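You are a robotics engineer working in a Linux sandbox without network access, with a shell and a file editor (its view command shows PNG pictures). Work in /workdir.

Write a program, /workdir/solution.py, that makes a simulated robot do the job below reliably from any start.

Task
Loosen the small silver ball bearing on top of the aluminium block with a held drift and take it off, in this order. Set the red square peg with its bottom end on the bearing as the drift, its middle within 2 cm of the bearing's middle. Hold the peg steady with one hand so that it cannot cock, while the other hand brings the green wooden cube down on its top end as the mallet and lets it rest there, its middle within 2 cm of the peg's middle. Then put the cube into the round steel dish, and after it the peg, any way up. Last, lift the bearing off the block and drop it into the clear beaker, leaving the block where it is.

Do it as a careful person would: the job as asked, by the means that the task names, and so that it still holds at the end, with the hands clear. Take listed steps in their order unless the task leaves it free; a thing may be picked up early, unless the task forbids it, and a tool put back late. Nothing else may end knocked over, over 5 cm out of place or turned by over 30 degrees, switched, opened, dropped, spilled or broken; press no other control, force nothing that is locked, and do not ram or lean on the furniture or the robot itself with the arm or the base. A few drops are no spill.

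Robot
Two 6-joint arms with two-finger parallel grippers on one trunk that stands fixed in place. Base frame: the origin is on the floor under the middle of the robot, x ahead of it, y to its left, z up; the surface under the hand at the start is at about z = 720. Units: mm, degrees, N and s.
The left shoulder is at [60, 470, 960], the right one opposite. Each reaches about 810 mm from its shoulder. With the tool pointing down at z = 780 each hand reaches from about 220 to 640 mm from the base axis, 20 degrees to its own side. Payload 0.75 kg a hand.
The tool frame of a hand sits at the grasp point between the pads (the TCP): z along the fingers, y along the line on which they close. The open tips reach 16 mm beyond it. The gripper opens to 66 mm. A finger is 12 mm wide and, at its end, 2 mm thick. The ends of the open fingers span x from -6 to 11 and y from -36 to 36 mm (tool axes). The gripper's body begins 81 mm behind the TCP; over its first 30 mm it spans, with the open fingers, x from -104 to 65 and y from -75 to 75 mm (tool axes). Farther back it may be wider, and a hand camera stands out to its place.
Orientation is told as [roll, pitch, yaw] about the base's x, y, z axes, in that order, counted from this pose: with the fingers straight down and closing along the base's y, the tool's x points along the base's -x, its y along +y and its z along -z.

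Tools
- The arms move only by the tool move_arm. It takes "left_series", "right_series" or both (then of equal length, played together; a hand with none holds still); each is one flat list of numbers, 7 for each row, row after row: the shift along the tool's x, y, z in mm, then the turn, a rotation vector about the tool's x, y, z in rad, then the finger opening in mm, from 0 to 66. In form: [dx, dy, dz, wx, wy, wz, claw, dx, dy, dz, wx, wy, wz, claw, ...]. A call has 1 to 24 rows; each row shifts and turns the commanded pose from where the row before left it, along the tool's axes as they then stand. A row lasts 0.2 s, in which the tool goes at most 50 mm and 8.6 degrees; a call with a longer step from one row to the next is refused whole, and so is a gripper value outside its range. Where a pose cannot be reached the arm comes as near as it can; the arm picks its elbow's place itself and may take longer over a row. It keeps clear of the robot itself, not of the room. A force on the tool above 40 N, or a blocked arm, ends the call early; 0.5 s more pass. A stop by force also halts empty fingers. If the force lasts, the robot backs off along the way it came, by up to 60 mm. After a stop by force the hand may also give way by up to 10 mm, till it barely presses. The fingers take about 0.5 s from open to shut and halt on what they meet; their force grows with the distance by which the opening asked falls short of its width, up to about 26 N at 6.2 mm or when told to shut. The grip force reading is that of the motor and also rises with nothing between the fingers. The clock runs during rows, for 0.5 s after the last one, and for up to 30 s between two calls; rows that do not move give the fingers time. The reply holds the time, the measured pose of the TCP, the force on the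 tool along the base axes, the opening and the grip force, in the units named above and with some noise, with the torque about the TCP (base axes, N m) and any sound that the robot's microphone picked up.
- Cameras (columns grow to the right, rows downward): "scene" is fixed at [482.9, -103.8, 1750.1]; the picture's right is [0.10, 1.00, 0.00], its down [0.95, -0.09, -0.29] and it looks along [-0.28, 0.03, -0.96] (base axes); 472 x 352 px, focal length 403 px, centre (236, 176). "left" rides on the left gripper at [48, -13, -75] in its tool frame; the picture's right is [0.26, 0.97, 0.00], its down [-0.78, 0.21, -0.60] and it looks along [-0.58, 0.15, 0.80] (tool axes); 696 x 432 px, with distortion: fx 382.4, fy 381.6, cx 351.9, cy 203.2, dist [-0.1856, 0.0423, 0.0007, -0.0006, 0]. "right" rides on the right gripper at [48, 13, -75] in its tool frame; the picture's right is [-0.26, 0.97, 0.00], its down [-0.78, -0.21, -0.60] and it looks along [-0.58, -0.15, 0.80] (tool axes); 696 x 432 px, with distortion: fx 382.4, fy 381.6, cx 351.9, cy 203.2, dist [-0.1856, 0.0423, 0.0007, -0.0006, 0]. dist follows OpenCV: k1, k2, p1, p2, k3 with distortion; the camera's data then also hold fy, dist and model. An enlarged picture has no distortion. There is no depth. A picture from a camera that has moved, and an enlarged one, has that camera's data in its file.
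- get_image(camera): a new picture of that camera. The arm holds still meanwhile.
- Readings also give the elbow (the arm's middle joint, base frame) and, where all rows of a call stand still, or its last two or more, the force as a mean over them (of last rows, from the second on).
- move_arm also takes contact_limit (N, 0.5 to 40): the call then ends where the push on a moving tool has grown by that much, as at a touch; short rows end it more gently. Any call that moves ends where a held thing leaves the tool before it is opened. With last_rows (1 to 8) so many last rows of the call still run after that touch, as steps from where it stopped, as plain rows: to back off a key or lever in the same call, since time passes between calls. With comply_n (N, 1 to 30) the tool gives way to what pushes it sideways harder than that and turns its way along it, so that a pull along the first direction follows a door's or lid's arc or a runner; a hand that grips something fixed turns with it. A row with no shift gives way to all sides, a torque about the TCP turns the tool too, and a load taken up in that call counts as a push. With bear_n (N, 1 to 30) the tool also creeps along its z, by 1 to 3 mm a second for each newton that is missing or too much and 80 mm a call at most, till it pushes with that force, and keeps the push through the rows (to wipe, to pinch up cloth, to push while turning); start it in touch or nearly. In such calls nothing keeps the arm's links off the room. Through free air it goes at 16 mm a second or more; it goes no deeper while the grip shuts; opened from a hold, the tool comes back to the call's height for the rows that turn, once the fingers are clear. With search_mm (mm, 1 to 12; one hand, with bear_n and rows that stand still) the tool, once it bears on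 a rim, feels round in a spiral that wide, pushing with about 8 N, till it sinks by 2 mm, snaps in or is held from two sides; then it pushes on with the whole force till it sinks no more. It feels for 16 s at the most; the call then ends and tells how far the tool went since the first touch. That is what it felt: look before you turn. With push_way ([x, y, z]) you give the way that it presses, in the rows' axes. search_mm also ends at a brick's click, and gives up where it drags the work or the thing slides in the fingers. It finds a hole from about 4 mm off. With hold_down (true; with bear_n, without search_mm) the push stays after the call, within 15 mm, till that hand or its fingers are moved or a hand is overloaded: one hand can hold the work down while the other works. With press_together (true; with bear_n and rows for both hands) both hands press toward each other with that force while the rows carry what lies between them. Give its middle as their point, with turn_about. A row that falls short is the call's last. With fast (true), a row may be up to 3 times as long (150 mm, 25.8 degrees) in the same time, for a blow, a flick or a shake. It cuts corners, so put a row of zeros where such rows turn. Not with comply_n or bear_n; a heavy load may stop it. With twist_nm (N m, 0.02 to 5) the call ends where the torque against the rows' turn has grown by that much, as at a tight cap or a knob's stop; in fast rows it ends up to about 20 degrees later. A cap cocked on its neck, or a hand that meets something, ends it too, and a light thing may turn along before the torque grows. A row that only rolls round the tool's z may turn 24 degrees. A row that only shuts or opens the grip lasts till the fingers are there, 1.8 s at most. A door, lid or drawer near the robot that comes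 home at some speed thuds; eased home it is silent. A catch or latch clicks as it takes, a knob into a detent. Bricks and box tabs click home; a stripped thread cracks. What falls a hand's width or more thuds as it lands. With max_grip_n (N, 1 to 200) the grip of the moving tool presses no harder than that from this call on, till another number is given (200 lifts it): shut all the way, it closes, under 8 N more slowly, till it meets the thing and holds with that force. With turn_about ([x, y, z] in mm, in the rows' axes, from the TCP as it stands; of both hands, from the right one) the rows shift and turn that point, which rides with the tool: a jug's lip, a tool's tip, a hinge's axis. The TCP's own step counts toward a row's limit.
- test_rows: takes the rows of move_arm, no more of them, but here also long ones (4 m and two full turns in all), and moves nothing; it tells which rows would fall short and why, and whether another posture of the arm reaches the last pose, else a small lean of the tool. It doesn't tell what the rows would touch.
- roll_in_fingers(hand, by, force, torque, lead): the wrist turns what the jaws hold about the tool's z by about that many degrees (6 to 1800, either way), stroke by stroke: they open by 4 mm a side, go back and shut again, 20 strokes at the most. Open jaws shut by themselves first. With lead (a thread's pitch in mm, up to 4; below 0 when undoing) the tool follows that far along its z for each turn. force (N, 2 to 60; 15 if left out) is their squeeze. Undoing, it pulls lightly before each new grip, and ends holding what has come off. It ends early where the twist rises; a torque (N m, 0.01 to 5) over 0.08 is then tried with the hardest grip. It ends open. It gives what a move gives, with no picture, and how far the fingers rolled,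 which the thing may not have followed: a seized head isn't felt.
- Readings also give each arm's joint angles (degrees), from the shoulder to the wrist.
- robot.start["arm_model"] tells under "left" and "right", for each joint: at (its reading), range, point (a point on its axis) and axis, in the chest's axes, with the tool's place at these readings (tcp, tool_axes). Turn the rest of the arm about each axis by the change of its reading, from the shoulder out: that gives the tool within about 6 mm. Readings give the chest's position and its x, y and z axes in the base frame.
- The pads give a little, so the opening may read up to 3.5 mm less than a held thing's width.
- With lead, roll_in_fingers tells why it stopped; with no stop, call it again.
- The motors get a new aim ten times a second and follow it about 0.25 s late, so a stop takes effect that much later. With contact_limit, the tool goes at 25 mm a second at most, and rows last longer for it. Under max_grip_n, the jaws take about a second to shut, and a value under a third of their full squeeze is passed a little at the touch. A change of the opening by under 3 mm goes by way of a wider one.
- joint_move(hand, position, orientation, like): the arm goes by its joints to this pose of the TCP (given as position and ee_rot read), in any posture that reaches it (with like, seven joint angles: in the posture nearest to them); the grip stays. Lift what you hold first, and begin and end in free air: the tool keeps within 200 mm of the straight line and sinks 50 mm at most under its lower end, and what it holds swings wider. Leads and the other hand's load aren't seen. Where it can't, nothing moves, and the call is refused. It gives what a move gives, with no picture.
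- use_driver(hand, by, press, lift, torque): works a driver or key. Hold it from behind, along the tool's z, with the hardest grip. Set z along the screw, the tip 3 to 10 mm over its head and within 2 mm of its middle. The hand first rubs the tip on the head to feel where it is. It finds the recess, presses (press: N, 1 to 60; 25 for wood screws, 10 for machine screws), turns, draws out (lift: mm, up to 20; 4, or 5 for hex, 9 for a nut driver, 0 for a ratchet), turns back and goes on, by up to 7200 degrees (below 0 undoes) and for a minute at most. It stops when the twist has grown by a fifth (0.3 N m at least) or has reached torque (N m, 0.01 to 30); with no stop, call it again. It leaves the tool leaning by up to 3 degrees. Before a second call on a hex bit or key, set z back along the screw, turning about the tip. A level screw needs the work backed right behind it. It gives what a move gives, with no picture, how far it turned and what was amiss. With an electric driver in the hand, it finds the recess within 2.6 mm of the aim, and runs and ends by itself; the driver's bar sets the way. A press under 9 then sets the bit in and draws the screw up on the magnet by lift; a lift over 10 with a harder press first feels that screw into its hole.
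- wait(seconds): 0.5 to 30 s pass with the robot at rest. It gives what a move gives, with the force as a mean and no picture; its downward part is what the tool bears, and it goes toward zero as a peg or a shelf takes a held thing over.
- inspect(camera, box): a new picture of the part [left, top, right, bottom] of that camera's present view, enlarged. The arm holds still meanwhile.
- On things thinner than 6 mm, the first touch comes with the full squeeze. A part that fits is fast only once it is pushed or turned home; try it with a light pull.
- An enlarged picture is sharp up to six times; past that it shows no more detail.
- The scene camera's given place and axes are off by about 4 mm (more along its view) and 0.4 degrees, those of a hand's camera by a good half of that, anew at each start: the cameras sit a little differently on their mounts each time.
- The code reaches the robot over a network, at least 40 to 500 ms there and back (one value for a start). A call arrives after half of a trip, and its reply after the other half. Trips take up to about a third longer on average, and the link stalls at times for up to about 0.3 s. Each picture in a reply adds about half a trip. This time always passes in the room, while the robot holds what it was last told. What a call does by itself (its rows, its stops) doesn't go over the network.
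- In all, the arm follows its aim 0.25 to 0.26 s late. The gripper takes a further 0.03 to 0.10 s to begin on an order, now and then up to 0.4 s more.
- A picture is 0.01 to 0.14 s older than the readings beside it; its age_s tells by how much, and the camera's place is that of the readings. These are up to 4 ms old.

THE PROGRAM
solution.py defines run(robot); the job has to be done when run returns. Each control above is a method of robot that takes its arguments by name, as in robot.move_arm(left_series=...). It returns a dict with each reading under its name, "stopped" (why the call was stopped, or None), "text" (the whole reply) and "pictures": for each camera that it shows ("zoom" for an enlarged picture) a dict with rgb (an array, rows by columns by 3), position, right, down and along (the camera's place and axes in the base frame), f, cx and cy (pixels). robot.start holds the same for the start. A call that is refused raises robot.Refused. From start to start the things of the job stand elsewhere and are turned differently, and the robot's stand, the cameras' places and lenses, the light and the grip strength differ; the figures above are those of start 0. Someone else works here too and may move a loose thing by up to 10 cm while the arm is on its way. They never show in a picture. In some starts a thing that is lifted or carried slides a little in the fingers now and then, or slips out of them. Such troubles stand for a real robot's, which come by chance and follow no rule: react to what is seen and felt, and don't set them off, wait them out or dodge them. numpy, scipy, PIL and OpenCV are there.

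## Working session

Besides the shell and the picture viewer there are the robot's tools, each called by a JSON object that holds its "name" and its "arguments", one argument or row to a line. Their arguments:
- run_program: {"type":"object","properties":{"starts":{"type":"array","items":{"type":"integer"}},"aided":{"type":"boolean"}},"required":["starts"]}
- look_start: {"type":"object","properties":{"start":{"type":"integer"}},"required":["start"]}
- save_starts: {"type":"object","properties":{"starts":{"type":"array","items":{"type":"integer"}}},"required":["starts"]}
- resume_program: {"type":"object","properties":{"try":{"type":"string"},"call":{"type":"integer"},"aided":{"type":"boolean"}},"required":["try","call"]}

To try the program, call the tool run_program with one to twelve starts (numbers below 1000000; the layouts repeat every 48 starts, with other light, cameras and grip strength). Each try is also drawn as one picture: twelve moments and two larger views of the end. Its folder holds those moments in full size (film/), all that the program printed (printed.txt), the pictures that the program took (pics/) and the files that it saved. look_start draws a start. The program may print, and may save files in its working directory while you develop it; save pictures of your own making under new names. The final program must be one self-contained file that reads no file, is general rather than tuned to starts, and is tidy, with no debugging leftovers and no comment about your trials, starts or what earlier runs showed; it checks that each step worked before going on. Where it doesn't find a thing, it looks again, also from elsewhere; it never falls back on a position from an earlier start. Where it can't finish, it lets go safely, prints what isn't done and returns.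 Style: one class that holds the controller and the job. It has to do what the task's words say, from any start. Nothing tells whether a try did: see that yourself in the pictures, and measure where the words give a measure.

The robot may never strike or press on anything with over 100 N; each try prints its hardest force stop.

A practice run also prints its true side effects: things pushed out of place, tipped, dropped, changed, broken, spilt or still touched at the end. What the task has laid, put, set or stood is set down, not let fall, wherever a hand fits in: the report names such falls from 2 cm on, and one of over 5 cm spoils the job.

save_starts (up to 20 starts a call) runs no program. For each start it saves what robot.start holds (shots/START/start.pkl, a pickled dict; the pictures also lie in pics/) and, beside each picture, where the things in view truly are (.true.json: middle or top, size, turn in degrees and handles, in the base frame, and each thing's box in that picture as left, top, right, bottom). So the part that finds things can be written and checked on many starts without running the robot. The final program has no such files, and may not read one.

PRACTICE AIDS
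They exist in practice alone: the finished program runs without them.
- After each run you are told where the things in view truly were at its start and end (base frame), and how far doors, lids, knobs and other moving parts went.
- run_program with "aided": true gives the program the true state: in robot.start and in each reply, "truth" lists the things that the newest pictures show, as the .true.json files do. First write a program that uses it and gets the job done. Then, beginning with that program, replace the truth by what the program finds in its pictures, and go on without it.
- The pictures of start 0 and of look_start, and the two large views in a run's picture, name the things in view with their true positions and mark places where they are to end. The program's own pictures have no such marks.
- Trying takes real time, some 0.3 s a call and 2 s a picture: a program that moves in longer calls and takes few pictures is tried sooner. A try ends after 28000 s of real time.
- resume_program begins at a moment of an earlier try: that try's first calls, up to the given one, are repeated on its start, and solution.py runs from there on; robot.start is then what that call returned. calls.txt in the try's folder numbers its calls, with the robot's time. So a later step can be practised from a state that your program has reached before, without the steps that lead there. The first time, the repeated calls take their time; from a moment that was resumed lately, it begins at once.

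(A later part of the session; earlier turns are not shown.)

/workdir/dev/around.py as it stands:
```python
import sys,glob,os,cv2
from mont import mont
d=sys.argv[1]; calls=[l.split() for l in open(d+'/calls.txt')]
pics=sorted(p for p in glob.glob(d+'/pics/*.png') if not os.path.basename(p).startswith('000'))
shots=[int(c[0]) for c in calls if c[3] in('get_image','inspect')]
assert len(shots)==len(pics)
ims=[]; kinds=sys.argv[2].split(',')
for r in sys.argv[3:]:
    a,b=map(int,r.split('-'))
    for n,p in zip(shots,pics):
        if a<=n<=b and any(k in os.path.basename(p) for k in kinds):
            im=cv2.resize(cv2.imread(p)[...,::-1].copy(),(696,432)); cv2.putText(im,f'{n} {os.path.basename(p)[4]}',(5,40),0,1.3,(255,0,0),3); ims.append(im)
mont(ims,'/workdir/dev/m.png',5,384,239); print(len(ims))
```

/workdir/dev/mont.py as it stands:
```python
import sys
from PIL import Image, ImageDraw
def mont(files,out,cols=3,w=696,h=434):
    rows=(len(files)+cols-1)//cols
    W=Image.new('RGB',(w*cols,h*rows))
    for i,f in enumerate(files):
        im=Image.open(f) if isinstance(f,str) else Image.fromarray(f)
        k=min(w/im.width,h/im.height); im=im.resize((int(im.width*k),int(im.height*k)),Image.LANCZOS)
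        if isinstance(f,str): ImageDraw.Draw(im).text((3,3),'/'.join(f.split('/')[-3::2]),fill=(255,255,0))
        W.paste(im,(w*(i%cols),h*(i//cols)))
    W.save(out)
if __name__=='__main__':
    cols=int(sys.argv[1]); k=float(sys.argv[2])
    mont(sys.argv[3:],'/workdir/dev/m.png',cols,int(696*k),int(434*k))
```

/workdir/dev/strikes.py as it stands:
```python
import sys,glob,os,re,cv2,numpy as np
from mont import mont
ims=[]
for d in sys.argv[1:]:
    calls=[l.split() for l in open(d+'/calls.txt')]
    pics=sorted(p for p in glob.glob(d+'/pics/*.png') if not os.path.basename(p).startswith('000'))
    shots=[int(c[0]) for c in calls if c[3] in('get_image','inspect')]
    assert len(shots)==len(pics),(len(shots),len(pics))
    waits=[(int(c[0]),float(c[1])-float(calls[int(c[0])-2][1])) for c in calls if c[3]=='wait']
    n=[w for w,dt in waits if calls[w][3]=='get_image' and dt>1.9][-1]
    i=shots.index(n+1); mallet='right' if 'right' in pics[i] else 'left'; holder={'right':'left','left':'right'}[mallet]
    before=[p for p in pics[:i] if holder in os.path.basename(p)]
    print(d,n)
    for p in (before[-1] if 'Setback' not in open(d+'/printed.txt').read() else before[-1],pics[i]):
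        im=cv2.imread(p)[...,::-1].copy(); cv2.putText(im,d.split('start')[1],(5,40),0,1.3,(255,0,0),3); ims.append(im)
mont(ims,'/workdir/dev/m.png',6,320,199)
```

View /workdir/dev/m_strikes58.png

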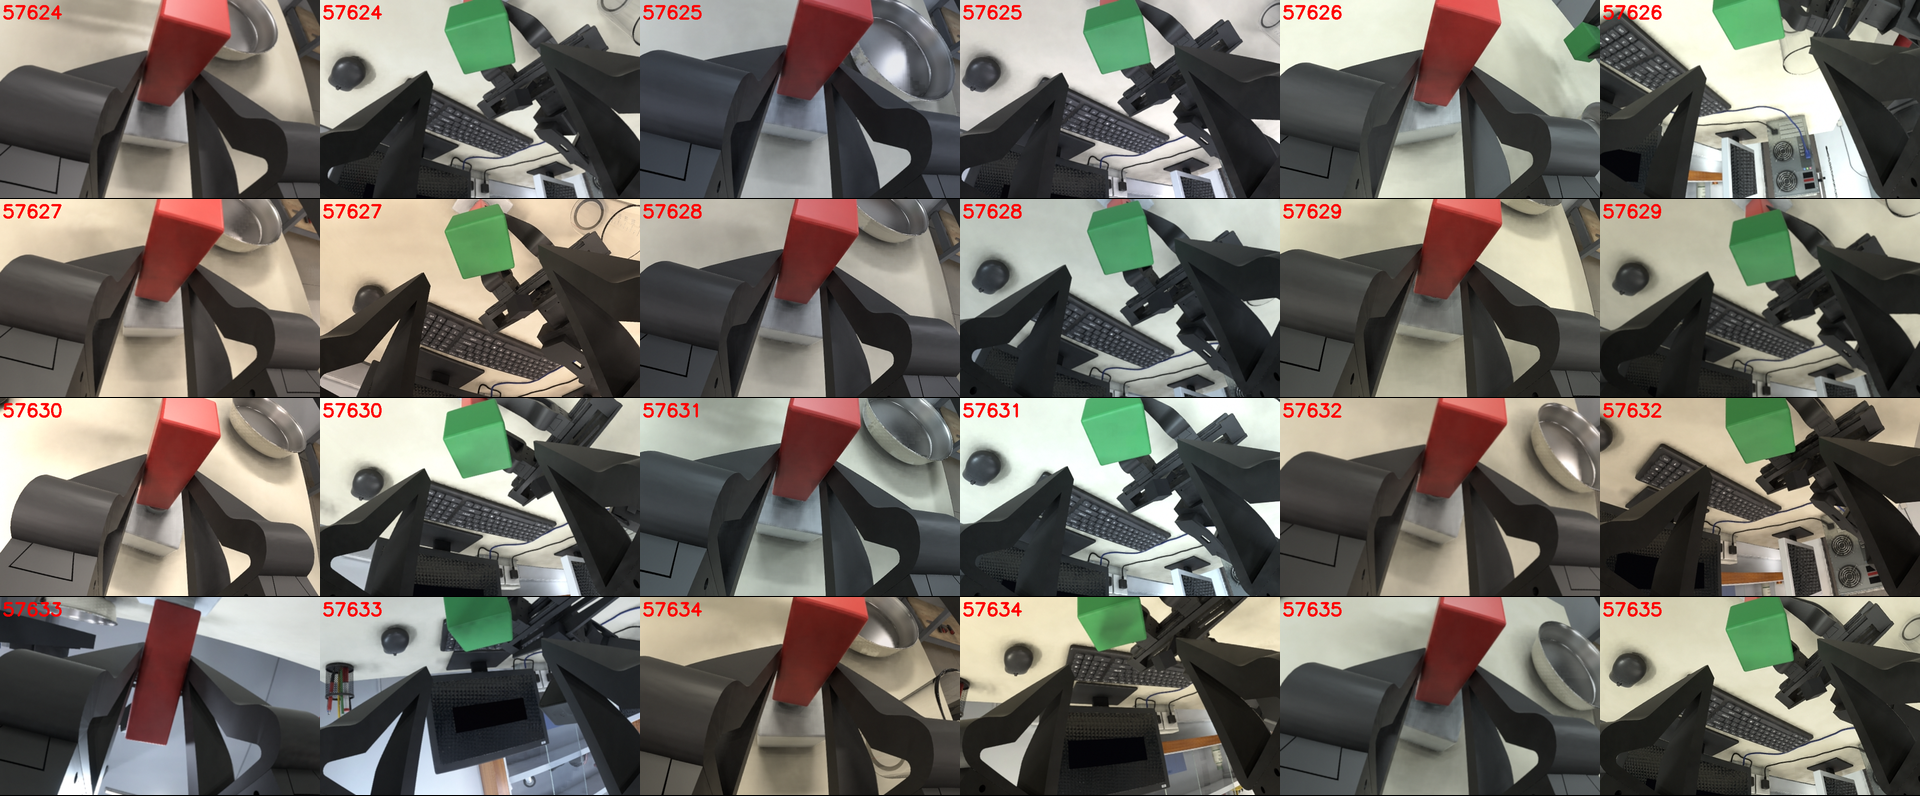

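View /workdir/runs/058_start57625/film.png

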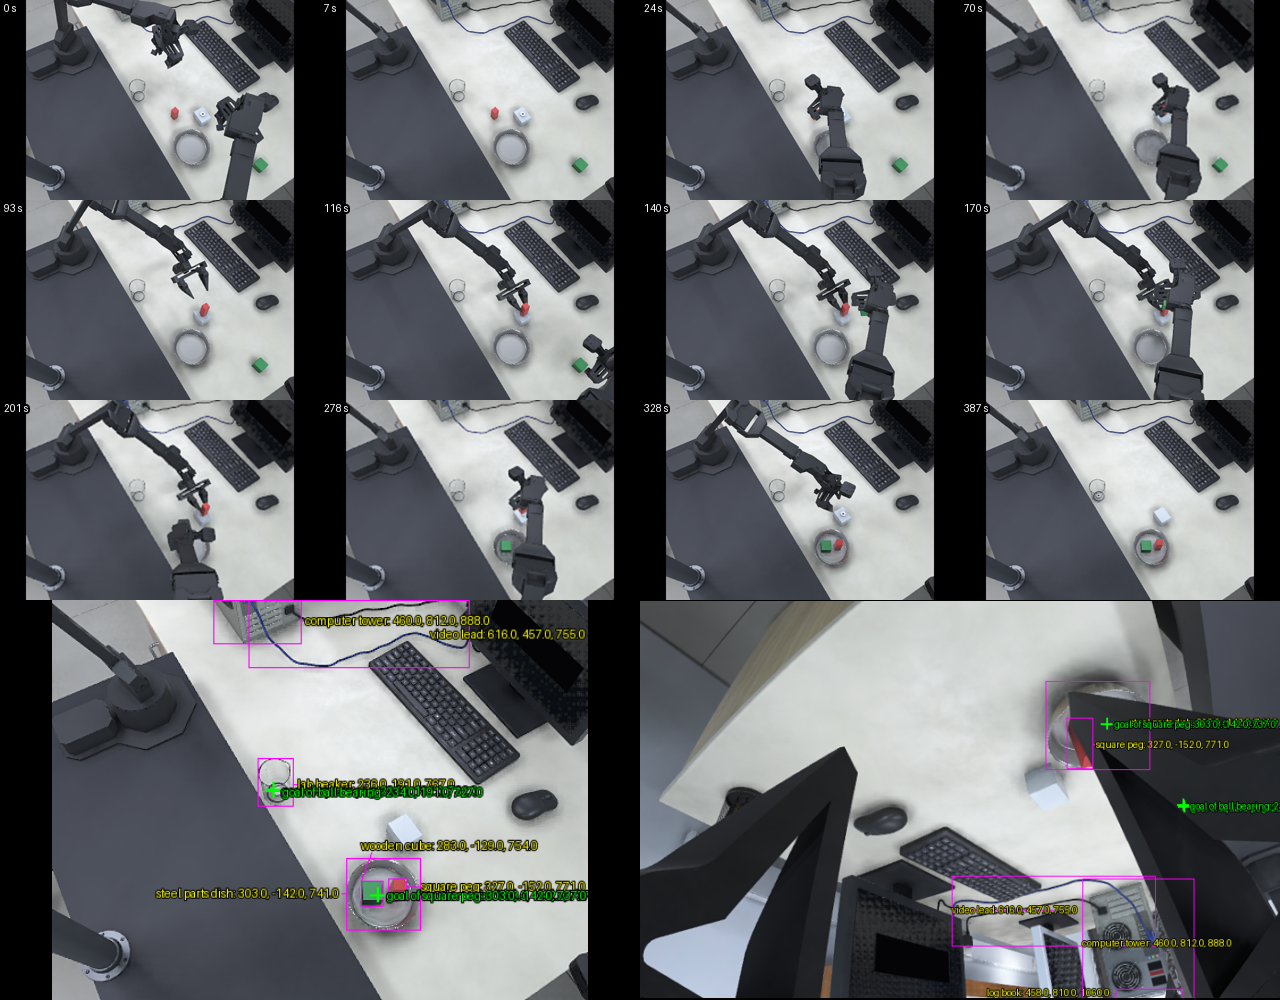

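```bash
cd /workdir/dev && python3 around.py ../runs/058_start57625 zoom 191-197 && cp m.png m_end57625.png
```

```text
7
```

View /workdir/dev/m_end57625.png

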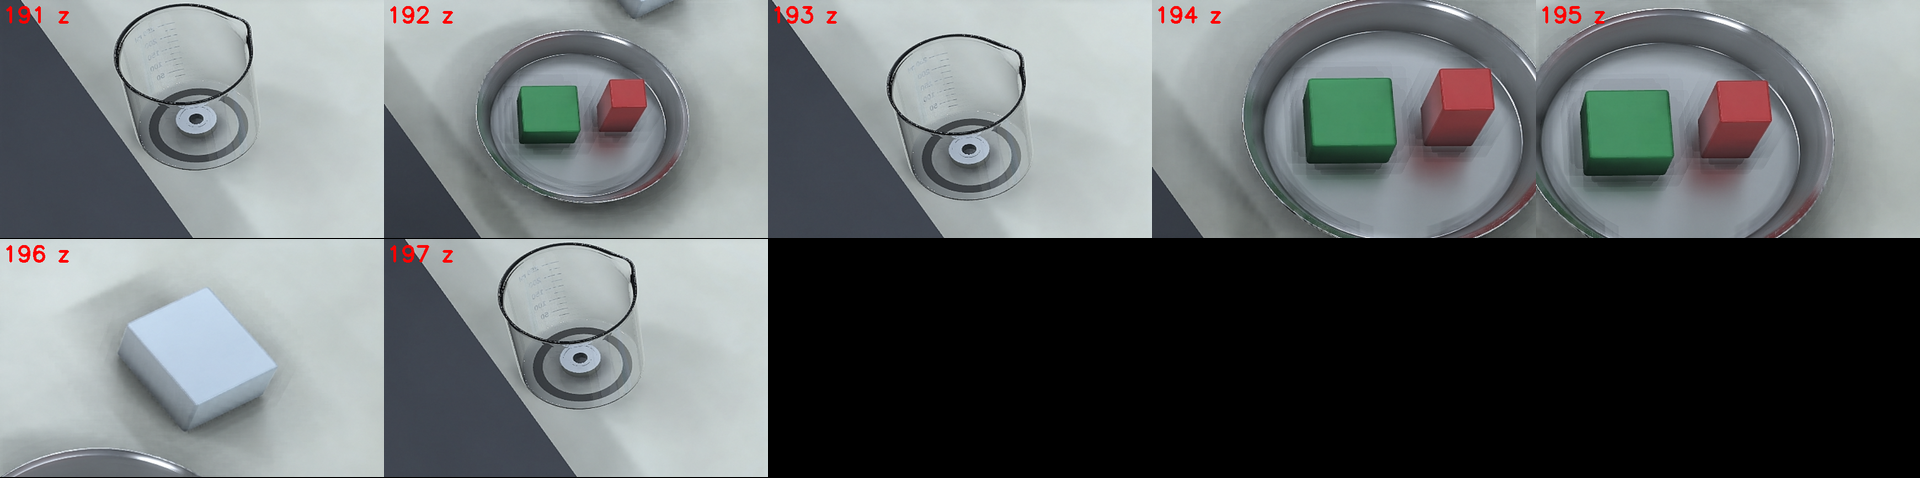

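{"name": "run_program", "arguments": {
  "starts": [57636,57637,57638,57639,57640,57641,57642,57643,57644,57645,57646,57647]
}}

```text
start 57636: the program ran to its end; ended at 419 s after 200 calls; force stops 0; side effects: none; picture: runs/059_start57636/film.png
truly, at the start (base frame, mm): square peg middle [417.0, 69.0, 757.0], turned -8.0 degrees; ball bearing middle [420.0, -50.0, 769.0], turned -90.0 degrees; wooden cube middle [526.0, -106.0, 740.0], turned 36.0 degrees; steel parts dish middle [308.0, -290.0, 741.0], turned 61.0 degrees; lab beaker middle [258.0, 66.0, 767.0], turned -121.0 degrees; aluminium block middle [420.0, -50.0, 743.0], turned -90.0 degrees
truly, at the end (base frame, mm): square peg middle [294.0, -268.0, 771.0], turned 29.0 degrees; ball bearing middle [256.0, 64.0, 727.0], turned -85.0 degrees; wooden cube middle [319.0, -311.0, 754.0], turned 119.0 degrees; steel parts dish middle [308.0, -290.0, 741.0], turned 61.0 degrees; lab beaker middle [258.0, 66.0, 767.0], turned -121.0 degrees; log book middle [458.0, 810.0, 1060.0], turned -88.0 degrees; video lead middle [616.0, 458.0, 755.0]; computer tower middle [460.0, 812.0, 888.0], turned -90.0 degrees
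The job is done.

start 57637: the program ran to its end; ended at 354 s after 200 calls; force stops 0; side effects: none; picture: runs/059_start57637/film.png
truly, at the start (base frame, mm): square peg middle [358.0, 83.0, 757.0], turned 26.0 degrees; ball bearing middle [470.0, 0.0, 769.0], turned -90.0 degrees; wooden cube middle [564.0, -222.0, 740.0], turned -34.0 degrees; steel parts dish middle [304.0, -237.0, 741.0], turned 41.0 degrees; lab beaker middle [405.0, 167.0, 767.0], turned 133.0 degrees; aluminium block middle [470.0, 0.0, 743.0], turned -90.0 degrees
truly, at the end (base frame, mm): square peg middle [318.0, -257.0, 771.0], turned 29.0 degrees; ball bearing middle [402.0, 169.0, 727.0], turned -90.0 degrees; wooden cube middle [293.0, -217.0, 754.0], turned 30.0 degrees; steel parts dish middle [304.0, -237.0, 741.0], turned 41.0 degrees; lab beaker middle [405.0, 167.0, 767.0], turned 133.0 degrees; log book middle [508.0, 860.0, 1060.0], turned -88.0 degrees; video lead middle [666.0, 507.0, 755.0]
The job is done.

start 57638: the program ran to its end; ended at 373 s after 192 calls; force stops 0; side effects: none; picture: runs/059_start57638/film.png
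truly, at the start (base frame, mm): square peg middle [373.0, 168.0, 757.0], turned 59.0 degrees; ball bearing middle [420.0, -50.0, 769.0], turned -90.0 degrees; wooden cube middle [459.0, -361.0, 740.0], turned -180.0 degrees; steel parts dish middle [306.0, -328.0, 741.0], turned 148.0 degrees; lab beaker middle [307.0, 7.0, 767.0], turned -68.0 degrees; aluminium block middle [420.0, -50.0, 743.0], turned -90.0 degrees
truly, at the end (base frame, mm): square peg middle [293.0, -304.0, 771.0], turned -150.0 degrees; ball bearing middle [307.0, 5.0, 727.0], turned -85.0 degrees; wooden cube middle [319.0, -348.0, 754.0], turned -150.0 degrees; steel parts dish middle [306.0, -328.0, 741.0], turned 148.0 degrees; lab beaker middle [307.0, 7.0, 767.0], turned -68.0 degrees; log book middle [458.0, 810.0, 1060.0], turned -88.0 degrees; video lead middle [616.0, 458.0, 755.0]; computer tower middle [460.0, 812.0, 888.0], turned -90.0 degrees
The job is done.

start 57639: the program ran to its end; ended at 412 s after 201 calls; force stops 0; side effects: none; picture: runs/059_start57639/film.png
truly, at the start (base frame, mm): square peg middle [355.0, 71.0, 757.0], turned 77.0 degrees; ball bearing middle [470.0, 0.0, 769.0], turned -90.0 degrees; wooden cube middle [550.0, -226.0, 740.0], turned 1.0 degrees; steel parts dish middle [302.0, -128.0, 741.0], turned -179.0 degrees; lab beaker middle [273.0, 123.0, 767.0], turned 142.0 degrees; aluminium block middle [470.0, 0.0, 743.0], turned -90.0 degrees
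truly, at the end (base frame, mm): square peg middle [316.0, -151.0, 771.0], turned 119.0 degrees; ball bearing middle [264.0, 131.0, 727.0], turned -173.0 degrees; wooden cube middle [292.0, -106.0, 754.0], turned 30.0 degrees; steel parts dish middle [302.0, -128.0, 741.0], turned -179.0 degrees; lab beaker middle [273.0, 123.0, 767.0], turned 142.0 degrees; log book middle [508.0, 860.0, 1060.0], turned -88.0 degrees; video lead middle [666.0, 507.0, 755.0]
The job is done.

start 57640: the program ran to its end; ended at 414 s after 231 calls; force stops 0; side effects: none; picture: runs/059_start57640/film.png
truly, at the start (base frame, mm): square peg middle [436.0, 259.0, 757.0], turned 139.0 degrees; ball bearing middle [470.0, 0.0, 769.0], turned -90.0 degrees; wooden cube middle [508.0, -307.0, 740.0], turned -11.0 degrees; steel parts dish middle [309.0, -127.0, 741.0], turned 49.0 degrees; lab beaker middle [323.0, 42.0, 767.0], turned 102.0 degrees; aluminium block middle [470.0, 0.0, 743.0], turned -90.0 degrees
truly, at the end (base frame, mm): square peg middle [323.0, -147.0, 771.0], turned -151.0 degrees; ball bearing middle [320.0, 43.0, 727.0], turned -84.0 degrees; wooden cube middle [298.0, -104.0, 754.0], turned 30.0 degrees; steel parts dish middle [309.0, -127.0, 741.0], turned 49.0 degrees; lab beaker middle [323.0, 42.0, 767.0], turned 102.0 degrees; log book middle [508.0, 860.0, 1060.0], turned -88.0 degrees; video lead middle [666.0, 508.0, 755.0]
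Setback: the grasp of the bearing failed.
The job is done.

start 57641: the program ran to its end; ended at 371 s after 209 calls; force stops 0; side effects: none; picture: runs/059_start57641/film.png
truly, at the start (base frame, mm): square peg middle [526.0, -68.0, 757.0], turned 95.0 degrees; ball bearing middle [470.0, -100.0, 769.0], turned -90.0 degrees; wooden cube middle [555.0, -235.0, 740.0], turned 24.0 degrees; steel parts dish middle [307.0, -249.0, 741.0], turned -89.0 degrees; lab beaker middle [385.0, 116.0, 767.0], turned -46.0 degrees; aluminium block middle [470.0, -100.0, 743.0], turned -90.0 degrees
truly, at the end (base frame, mm): square peg middle [286.0, -237.0, 771.0], turned 149.0 degrees; ball bearing middle [389.0, 117.0, 727.0], turned -125.0 degrees; wooden cube middle [328.0, -262.0, 754.0], turned 150.0 degrees; steel parts dish middle [307.0, -249.0, 741.0], turned -89.0 degrees; lab beaker middle [385.0, 116.0, 767.0], turned -46.0 degrees; log book middle [508.0, 760.0, 1060.0], turned -88.0 degrees; computer tower middle [510.0, 762.0, 888.0], turned -90.0 degrees; video lead middle [666.0, 407.0, 755.0]
The job is done.

start 57642: the program ran to its end; ended at 494 s after 215 calls; force stops 0; side effects: none; picture: runs/059_start57642/film.png
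truly, at the start (base frame, mm): square peg middle [478.0, 94.0, 757.0], turned -113.0 degrees; ball bearing middle [420.0, -50.0, 769.0], turned -90.0 degrees; wooden cube middle [486.0, -177.0, 740.0], turned -83.0 degrees; steel parts dish middle [287.0, -85.0, 741.0], turned 16.0 degrees; lab beaker middle [250.0, 202.0, 767.0], turned 2.0 degrees; aluminium block middle [420.0, -50.0, 743.0], turned -90.0 degrees; computer mouse middle [720.0, -140.0, 739.0], turned -98.0 degrees
truly, at the end (base frame, mm): square peg middle [310.0, -71.0, 771.0], turned -150.0 degrees; ball bearing middle [250.0, 204.0, 727.0], turned -75.0 degrees; wooden cube middle [268.0, -94.0, 754.0], turned -150.0 degrees; steel parts dish middle [287.0, -85.0, 741.0], turned 16.0 degrees; lab beaker middle [250.0, 202.0, 767.0], turned 2.0 degrees; log book middle [458.0, 810.0, 1060.0], turned -88.0 degrees; video lead middle [616.0, 457.0, 755.0]; computer tower middle [460.0, 812.0, 888.0], turned -90.0 degrees
The job is done.

start 57643: the program ran to its end; ended at 529 s after 244 calls; force stops 0; side effects: none; picture: runs/059_start57643/film.png
truly, at the start (base frame, mm): square peg middle [359.0, 67.0, 757.0], turned 19.0 degrees; ball bearing middle [470.0, 0.0, 769.0], turned -90.0 degrees; wooden cube middle [547.0, -241.0, 740.0], turned -131.0 degrees; steel parts dish middle [307.0, -285.0, 741.0], turned 100.0 degrees; lab beaker middle [352.0, 194.0, 767.0], turned 1.0 degrees; aluminium block middle [470.0, 0.0, 743.0], turned -90.0 degrees
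truly, at the end (base frame, mm): square peg middle [324.0, -308.0, 771.0], turned 30.0 degrees; ball bearing middle [354.0, 194.0, 727.0], turned -87.0 degrees; wooden cube middle [298.0, -264.0, 754.0], turned -61.0 degrees; steel parts dish middle [307.0, -285.0, 741.0], turned 100.0 degrees; lab beaker middle [352.0, 194.0, 767.0], turned 1.0 degrees; log book middle [508.0, 860.0, 1060.0], turned -88.0 degrees; video lead middle [666.0, 508.0, 755.0]
Setback: the cube has been moved.
The job is done.

start 57644: the program ran to its end; ended at 460 s after 224 calls; force stops 0; side effects: none; picture: runs/059_start57644/film.png
truly, at the start (base frame, mm): square peg middle [444.0, 194.0, 757.0], turned 126.0 degrees; ball bearing middle [470.0, 0.0, 769.0], turned -90.0 degrees; wooden cube middle [519.0, -190.0, 740.0], turned 9.0 degrees; steel parts dish middle [323.0, -240.0, 741.0], turned 143.0 degrees; lab beaker middle [391.0, 106.0, 767.0], turned 119.0 degrees; aluminium block middle [470.0, 0.0, 743.0], turned -90.0 degrees
truly, at the end (base frame, mm): square peg middle [337.0, -262.0, 771.0], turned -149.0 degrees; ball bearing middle [396.0, 107.0, 727.0], turned -83.0 degrees; wooden cube middle [313.0, -218.0, 754.0], turned 30.0 degrees; steel parts dish middle [323.0, -240.0, 741.0], turned 143.0 degrees; lab beaker middle [391.0, 106.0, 767.0], turned 119.0 degrees; log book middle [508.0, 860.0, 1060.0], turned -88.0 degrees; video lead middle [666.0, 507.0, 755.0]
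The cube has slid to the fingertips; taking it anew.
The job is done.

start 57645: the program ran to its end; ended at 367 s after 199 calls; force stops 0; side effects: none; picture: runs/059_start57645/film.png
truly, at the start (base frame, mm): square peg middle [335.0, 37.0, 757.0], turned -7.0 degrees; ball bearing middle [420.0, -50.0, 769.0], turned -90.0 degrees; wooden cube middle [477.0, -150.0, 740.0], turned -24.0 degrees; steel parts dish middle [317.0, -251.0, 741.0], turned -15.0 degrees; lab beaker middle [341.0, 166.0, 767.0], turned 132.0 degrees; aluminium block middle [420.0, -50.0, 743.0], turned -90.0 degrees
truly, at the end (base frame, mm): square peg middle [303.0, -226.0, 771.0], turned 30.0 degrees; ball bearing middle [341.0, 166.0, 727.0], turned -90.0 degrees; wooden cube middle [328.0, -270.0, 754.0], turned 30.0 degrees; steel parts dish middle [317.0, -251.0, 741.0], turned -15.0 degrees; lab beaker middle [341.0, 166.0, 767.0], turned 132.0 degrees; log book middle [458.0, 810.0, 1060.0], turned -88.0 degrees; video lead middle [616.0, 458.0, 755.0]; computer tower middle [460.0, 812.0, 888.0], turned -90.0 degrees
The job is done.

start 57646: the program ran to its end; ended at 442 s after 203 calls; force stops 0; side effects: none; picture: runs/059_start57646/film.png
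truly, at the start (base frame, mm): square peg middle [422.0, 124.0, 757.0], turned 67.0 degrees; ball bearing middle [420.0, -50.0, 769.0], turned -90.0 degrees; wooden cube middle [505.0, -358.0, 740.0], turned -41.0 degrees; steel parts dish middle [278.0, -139.0, 741.0], turned 107.0 degrees; lab beaker middle [258.0, 162.0, 767.0], turned -48.0 degrees; aluminium block middle [420.0, -50.0, 743.0], turned -90.0 degrees
truly, at the end (base frame, mm): square peg middle [258.0, -124.0, 771.0], turned 149.0 degrees; ball bearing middle [259.0, 166.0, 727.0], turned -141.0 degrees; wooden cube middle [299.0, -151.0, 754.0], turned -120.0 degrees; steel parts dish middle [278.0, -139.0, 741.0], turned 107.0 degrees; lab beaker middle [258.0, 162.0, 767.0], turned -48.0 degrees; log book middle [458.0, 810.0, 1060.0], turned -88.0 degrees; video lead middle [616.0, 457.0, 755.0]; computer tower middle [460.0, 812.0, 888.0], turned -90.0 degrees
The job is done.

start 57647: the program ran to its end; ended at 449 s after 202 calls; force stops 0; side effects: none; picture: runs/059_start57647/film.png
truly, at the start (base frame, mm): square peg middle [475.0, -32.0, 757.0], turned 23.0 degrees; ball bearing middle [420.0, -50.0, 769.0], turned -90.0 degrees; wooden cube middle [468.0, -180.0, 740.0], turned 54.0 degrees; steel parts dish middle [276.0, -177.0, 741.0], turned 38.0 degrees; lab beaker middle [295.0, 160.0, 767.0], turned -39.0 degrees; aluminium block middle [420.0, -50.0, 743.0], turned -90.0 degrees; computer mouse middle [720.0, -140.0, 739.0], turned -98.0 degrees
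truly, at the end (base frame, mm): square peg middle [254.0, -160.0, 771.0], turned 60.0 degrees; ball bearing middle [291.0, 167.0, 727.0], turned -90.0 degrees; wooden cube middle [296.0, -187.0, 754.0], turned 150.0 degrees; steel parts dish middle [276.0, -177.0, 741.0], turned 39.0 degrees; lab beaker middle [295.0, 160.0, 767.0], turned -39.0 degrees; log book middle [458.0, 810.0, 1060.0], turned -88.0 degrees; video lead middle [616.0, 458.0, 755.0]; computer tower middle [460.0, 812.0, 888.0], turned -90.0 degrees
The job is done.
```

```bash
cd /workdir && python3 dev/strikes.py runs/059_* && cp dev/m.png dev/m_strikes59.png; cd dev; python3 around.py ../runs/059_start57640 left,right,zoom 158-222 && cp m.png m_57640.png; grep -n "the grasp of the" ../solution.py
```

```text
runs/059_start57636 89
runs/059_start57637 94
runs/059_start57638 86
runs/059_start57639 95
runs/059_start57640 94
runs/059_start57641 98
runs/059_start57642 94
runs/059_start57643 123
runs/059_start57644 116
runs/059_start57645 88
runs/059_start57646 90
runs/059_start57647 90
22
1468:            raise RuntimeError(f'the grasp of the {name} failed')
```

View /workdir/dev/m_strikes59.png

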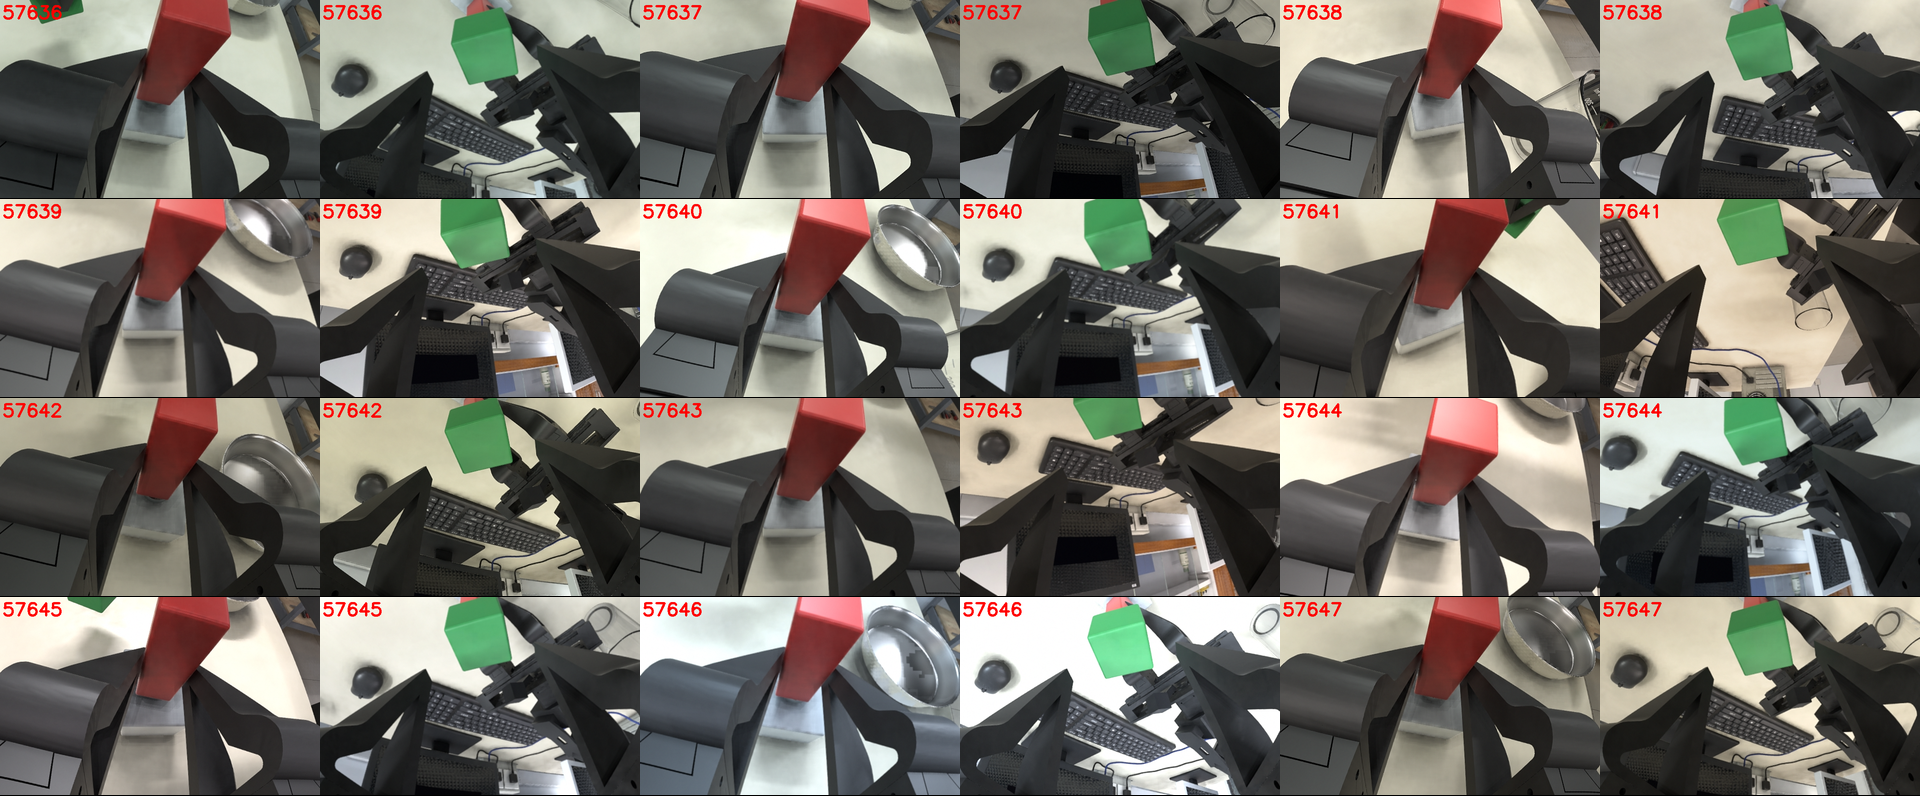

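View /workdir/dev/m_57640.png

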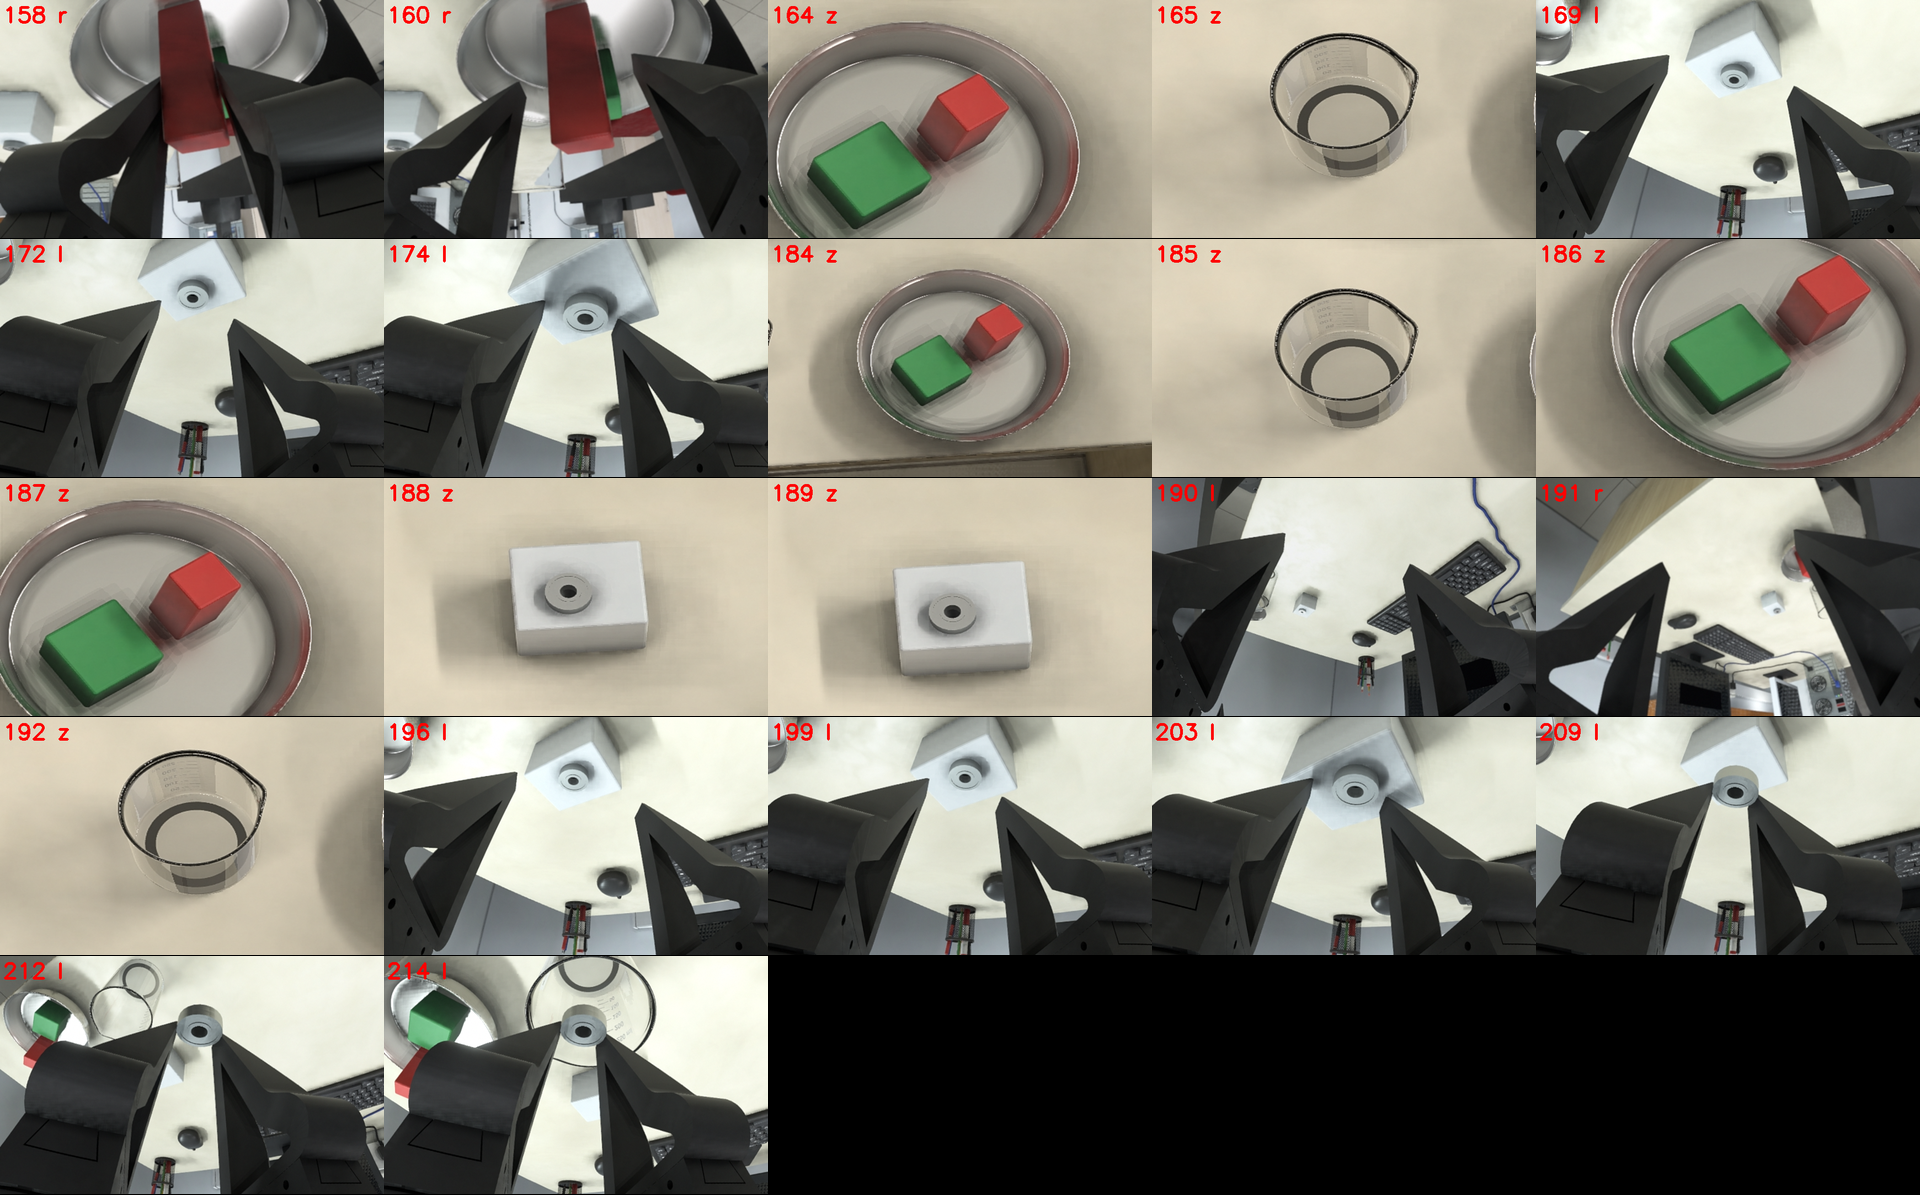

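```bash
cd /workdir && md5sum solution.py runs/059_start57647/solution.py && python3 -m py_compile solution.py && grep -nE "open\(|pickle|imwrite|\.save|truth|np\.load|TODO|debug|trial|start [0-9]|earlier run" solution.py; grep -nE "^(class|def|import|from) " solution.py; grep -n "print(" solution.py; sed -n 1,25p solution.py; cat runs/05[6-9]_*/printed.txt | sort | uniq -c; grep -n "SIZE\b.*=\|^SIZE\|BEARING.*=" solution.py | head
```

```text
0b3a6f2f6cfa8a130235c36a238e84ce  solution.py
0b3a6f2f6cfa8a130235c36a238e84ce  runs/059_start57647/solution.py
7:from many candidates, by reach and by clearance.
9:import itertools
10:from contextlib import contextmanager
11:from types import SimpleNamespace
13:import cv2
14:import numpy as np
15:from scipy.spatial.distance import cdist
16:from scipy.spatial.transform import Rotation
66:def unit(v):
70:def turn(axis, degrees):
81:def pose(p, R=np.eye(3)):
87:def inverse(T):
91:def apply(T, points):
95:def shifted(T, shift):
99:def nudge(T, v):
105:def difference(A, B):
111:def apart(A, B):
117:def box_distance(points, low, high):
122:def shortfall(value, least, good):
127:def half_height(name, R):
131:def lies(name, R):
136:def levelled(name, R):
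146:def resting_orientations(name, step):
158:def shoulder(hand):
162:def arm_chain(hand, q):
173:def arm_joints(hand, T):
190:def strain(q):
197:def slant(T):
202:def joint_lag(hand, q):
212:def lookout(hand, y=470):
217:def backed_off(T):
222:def from_above(tilt):
228:def finger_spheres(opening):
240:def body_spheres(hand):
249:def load_spheres(name, grip):
258:def ring_outline(radius, z, count, kind):
263:def straight_outline(start, along, steps, normal, kind):
269:def box_outline(name, eye):
292:def finger_outline(opening):
305:def outline(name, eye, opening):
322:def project(view, points):
332:def in_picture(view, points):
337:def balanced(view):
347:def colours(view, points, blur):
353:def plausible(view, name, T):
360:def slopes(view, blur):
373:def edge_strength(gx, gy, curvature, nx, ny, kind):
390:def sweep(view, edges, reach, count):
412:def nearest_edges(view, edges, reach):
432:def pixel_motion(view, T, points):
439:def turned_spread(R, spread):
445:def fit_noise(name, T):
455:class Job:
1690:def run(robot):
1489:            print(f'The {name} has slid to the fingertips; taking it anew.')
1679:                print('The job is done.')
1682:                print(f'Setback: {trouble}.')
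1686:            print(f'The hands are not clear: {trouble}.')
1687:        print('Not done:', '; '.join(self.undone()))
"""Loosen a bearing with a held peg and a cube, then clear all three away.

Lengths are in mm, angles in degrees, and poses are 4 x 4 matrices. The things
are found by fitting their outlines to the pictures. One Kalman filter takes in
every fit and keeps the poses of the things together with the errors of the
joint readings and of the cameras' mounts. Grasps, goals and routes are chosen
from many candidates, by reach and by clearance.
"""
import itertools
from contextlib import contextmanager
from types import SimpleNamespace

import cv2
import numpy as np
from scipy.spatial.distance import cdist
from scipy.spatial.transform import Rotation

# The things, in the order in which they are best recognised.
SIZE = {
    'cube': np.array([40., 40., 40.]),
    'peg': np.array([24., 24., 75.]),
    'dish': np.array([148., 148., 42.]),
    'block': np.array([62., 50., 46.]),
    'bearing': np.array([22., 22., 7.]),
    'beaker': np.array([71., 71., 95.]),
      3 Setback: the cube has been moved.
      2 Setback: the cube is not where it was.
      1 Setback: the grasp of the bearing failed.
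      2 Setback: the right camera does not see the cube in its place.
      1 The cube has slid to the fingertips; taking it anew.
     48 The job is done.
19:SIZE = {
1136:        radii = [SIZE[other][0] / 2 + 25 * (other == 'block') for other in self.standing() if other != name]
```

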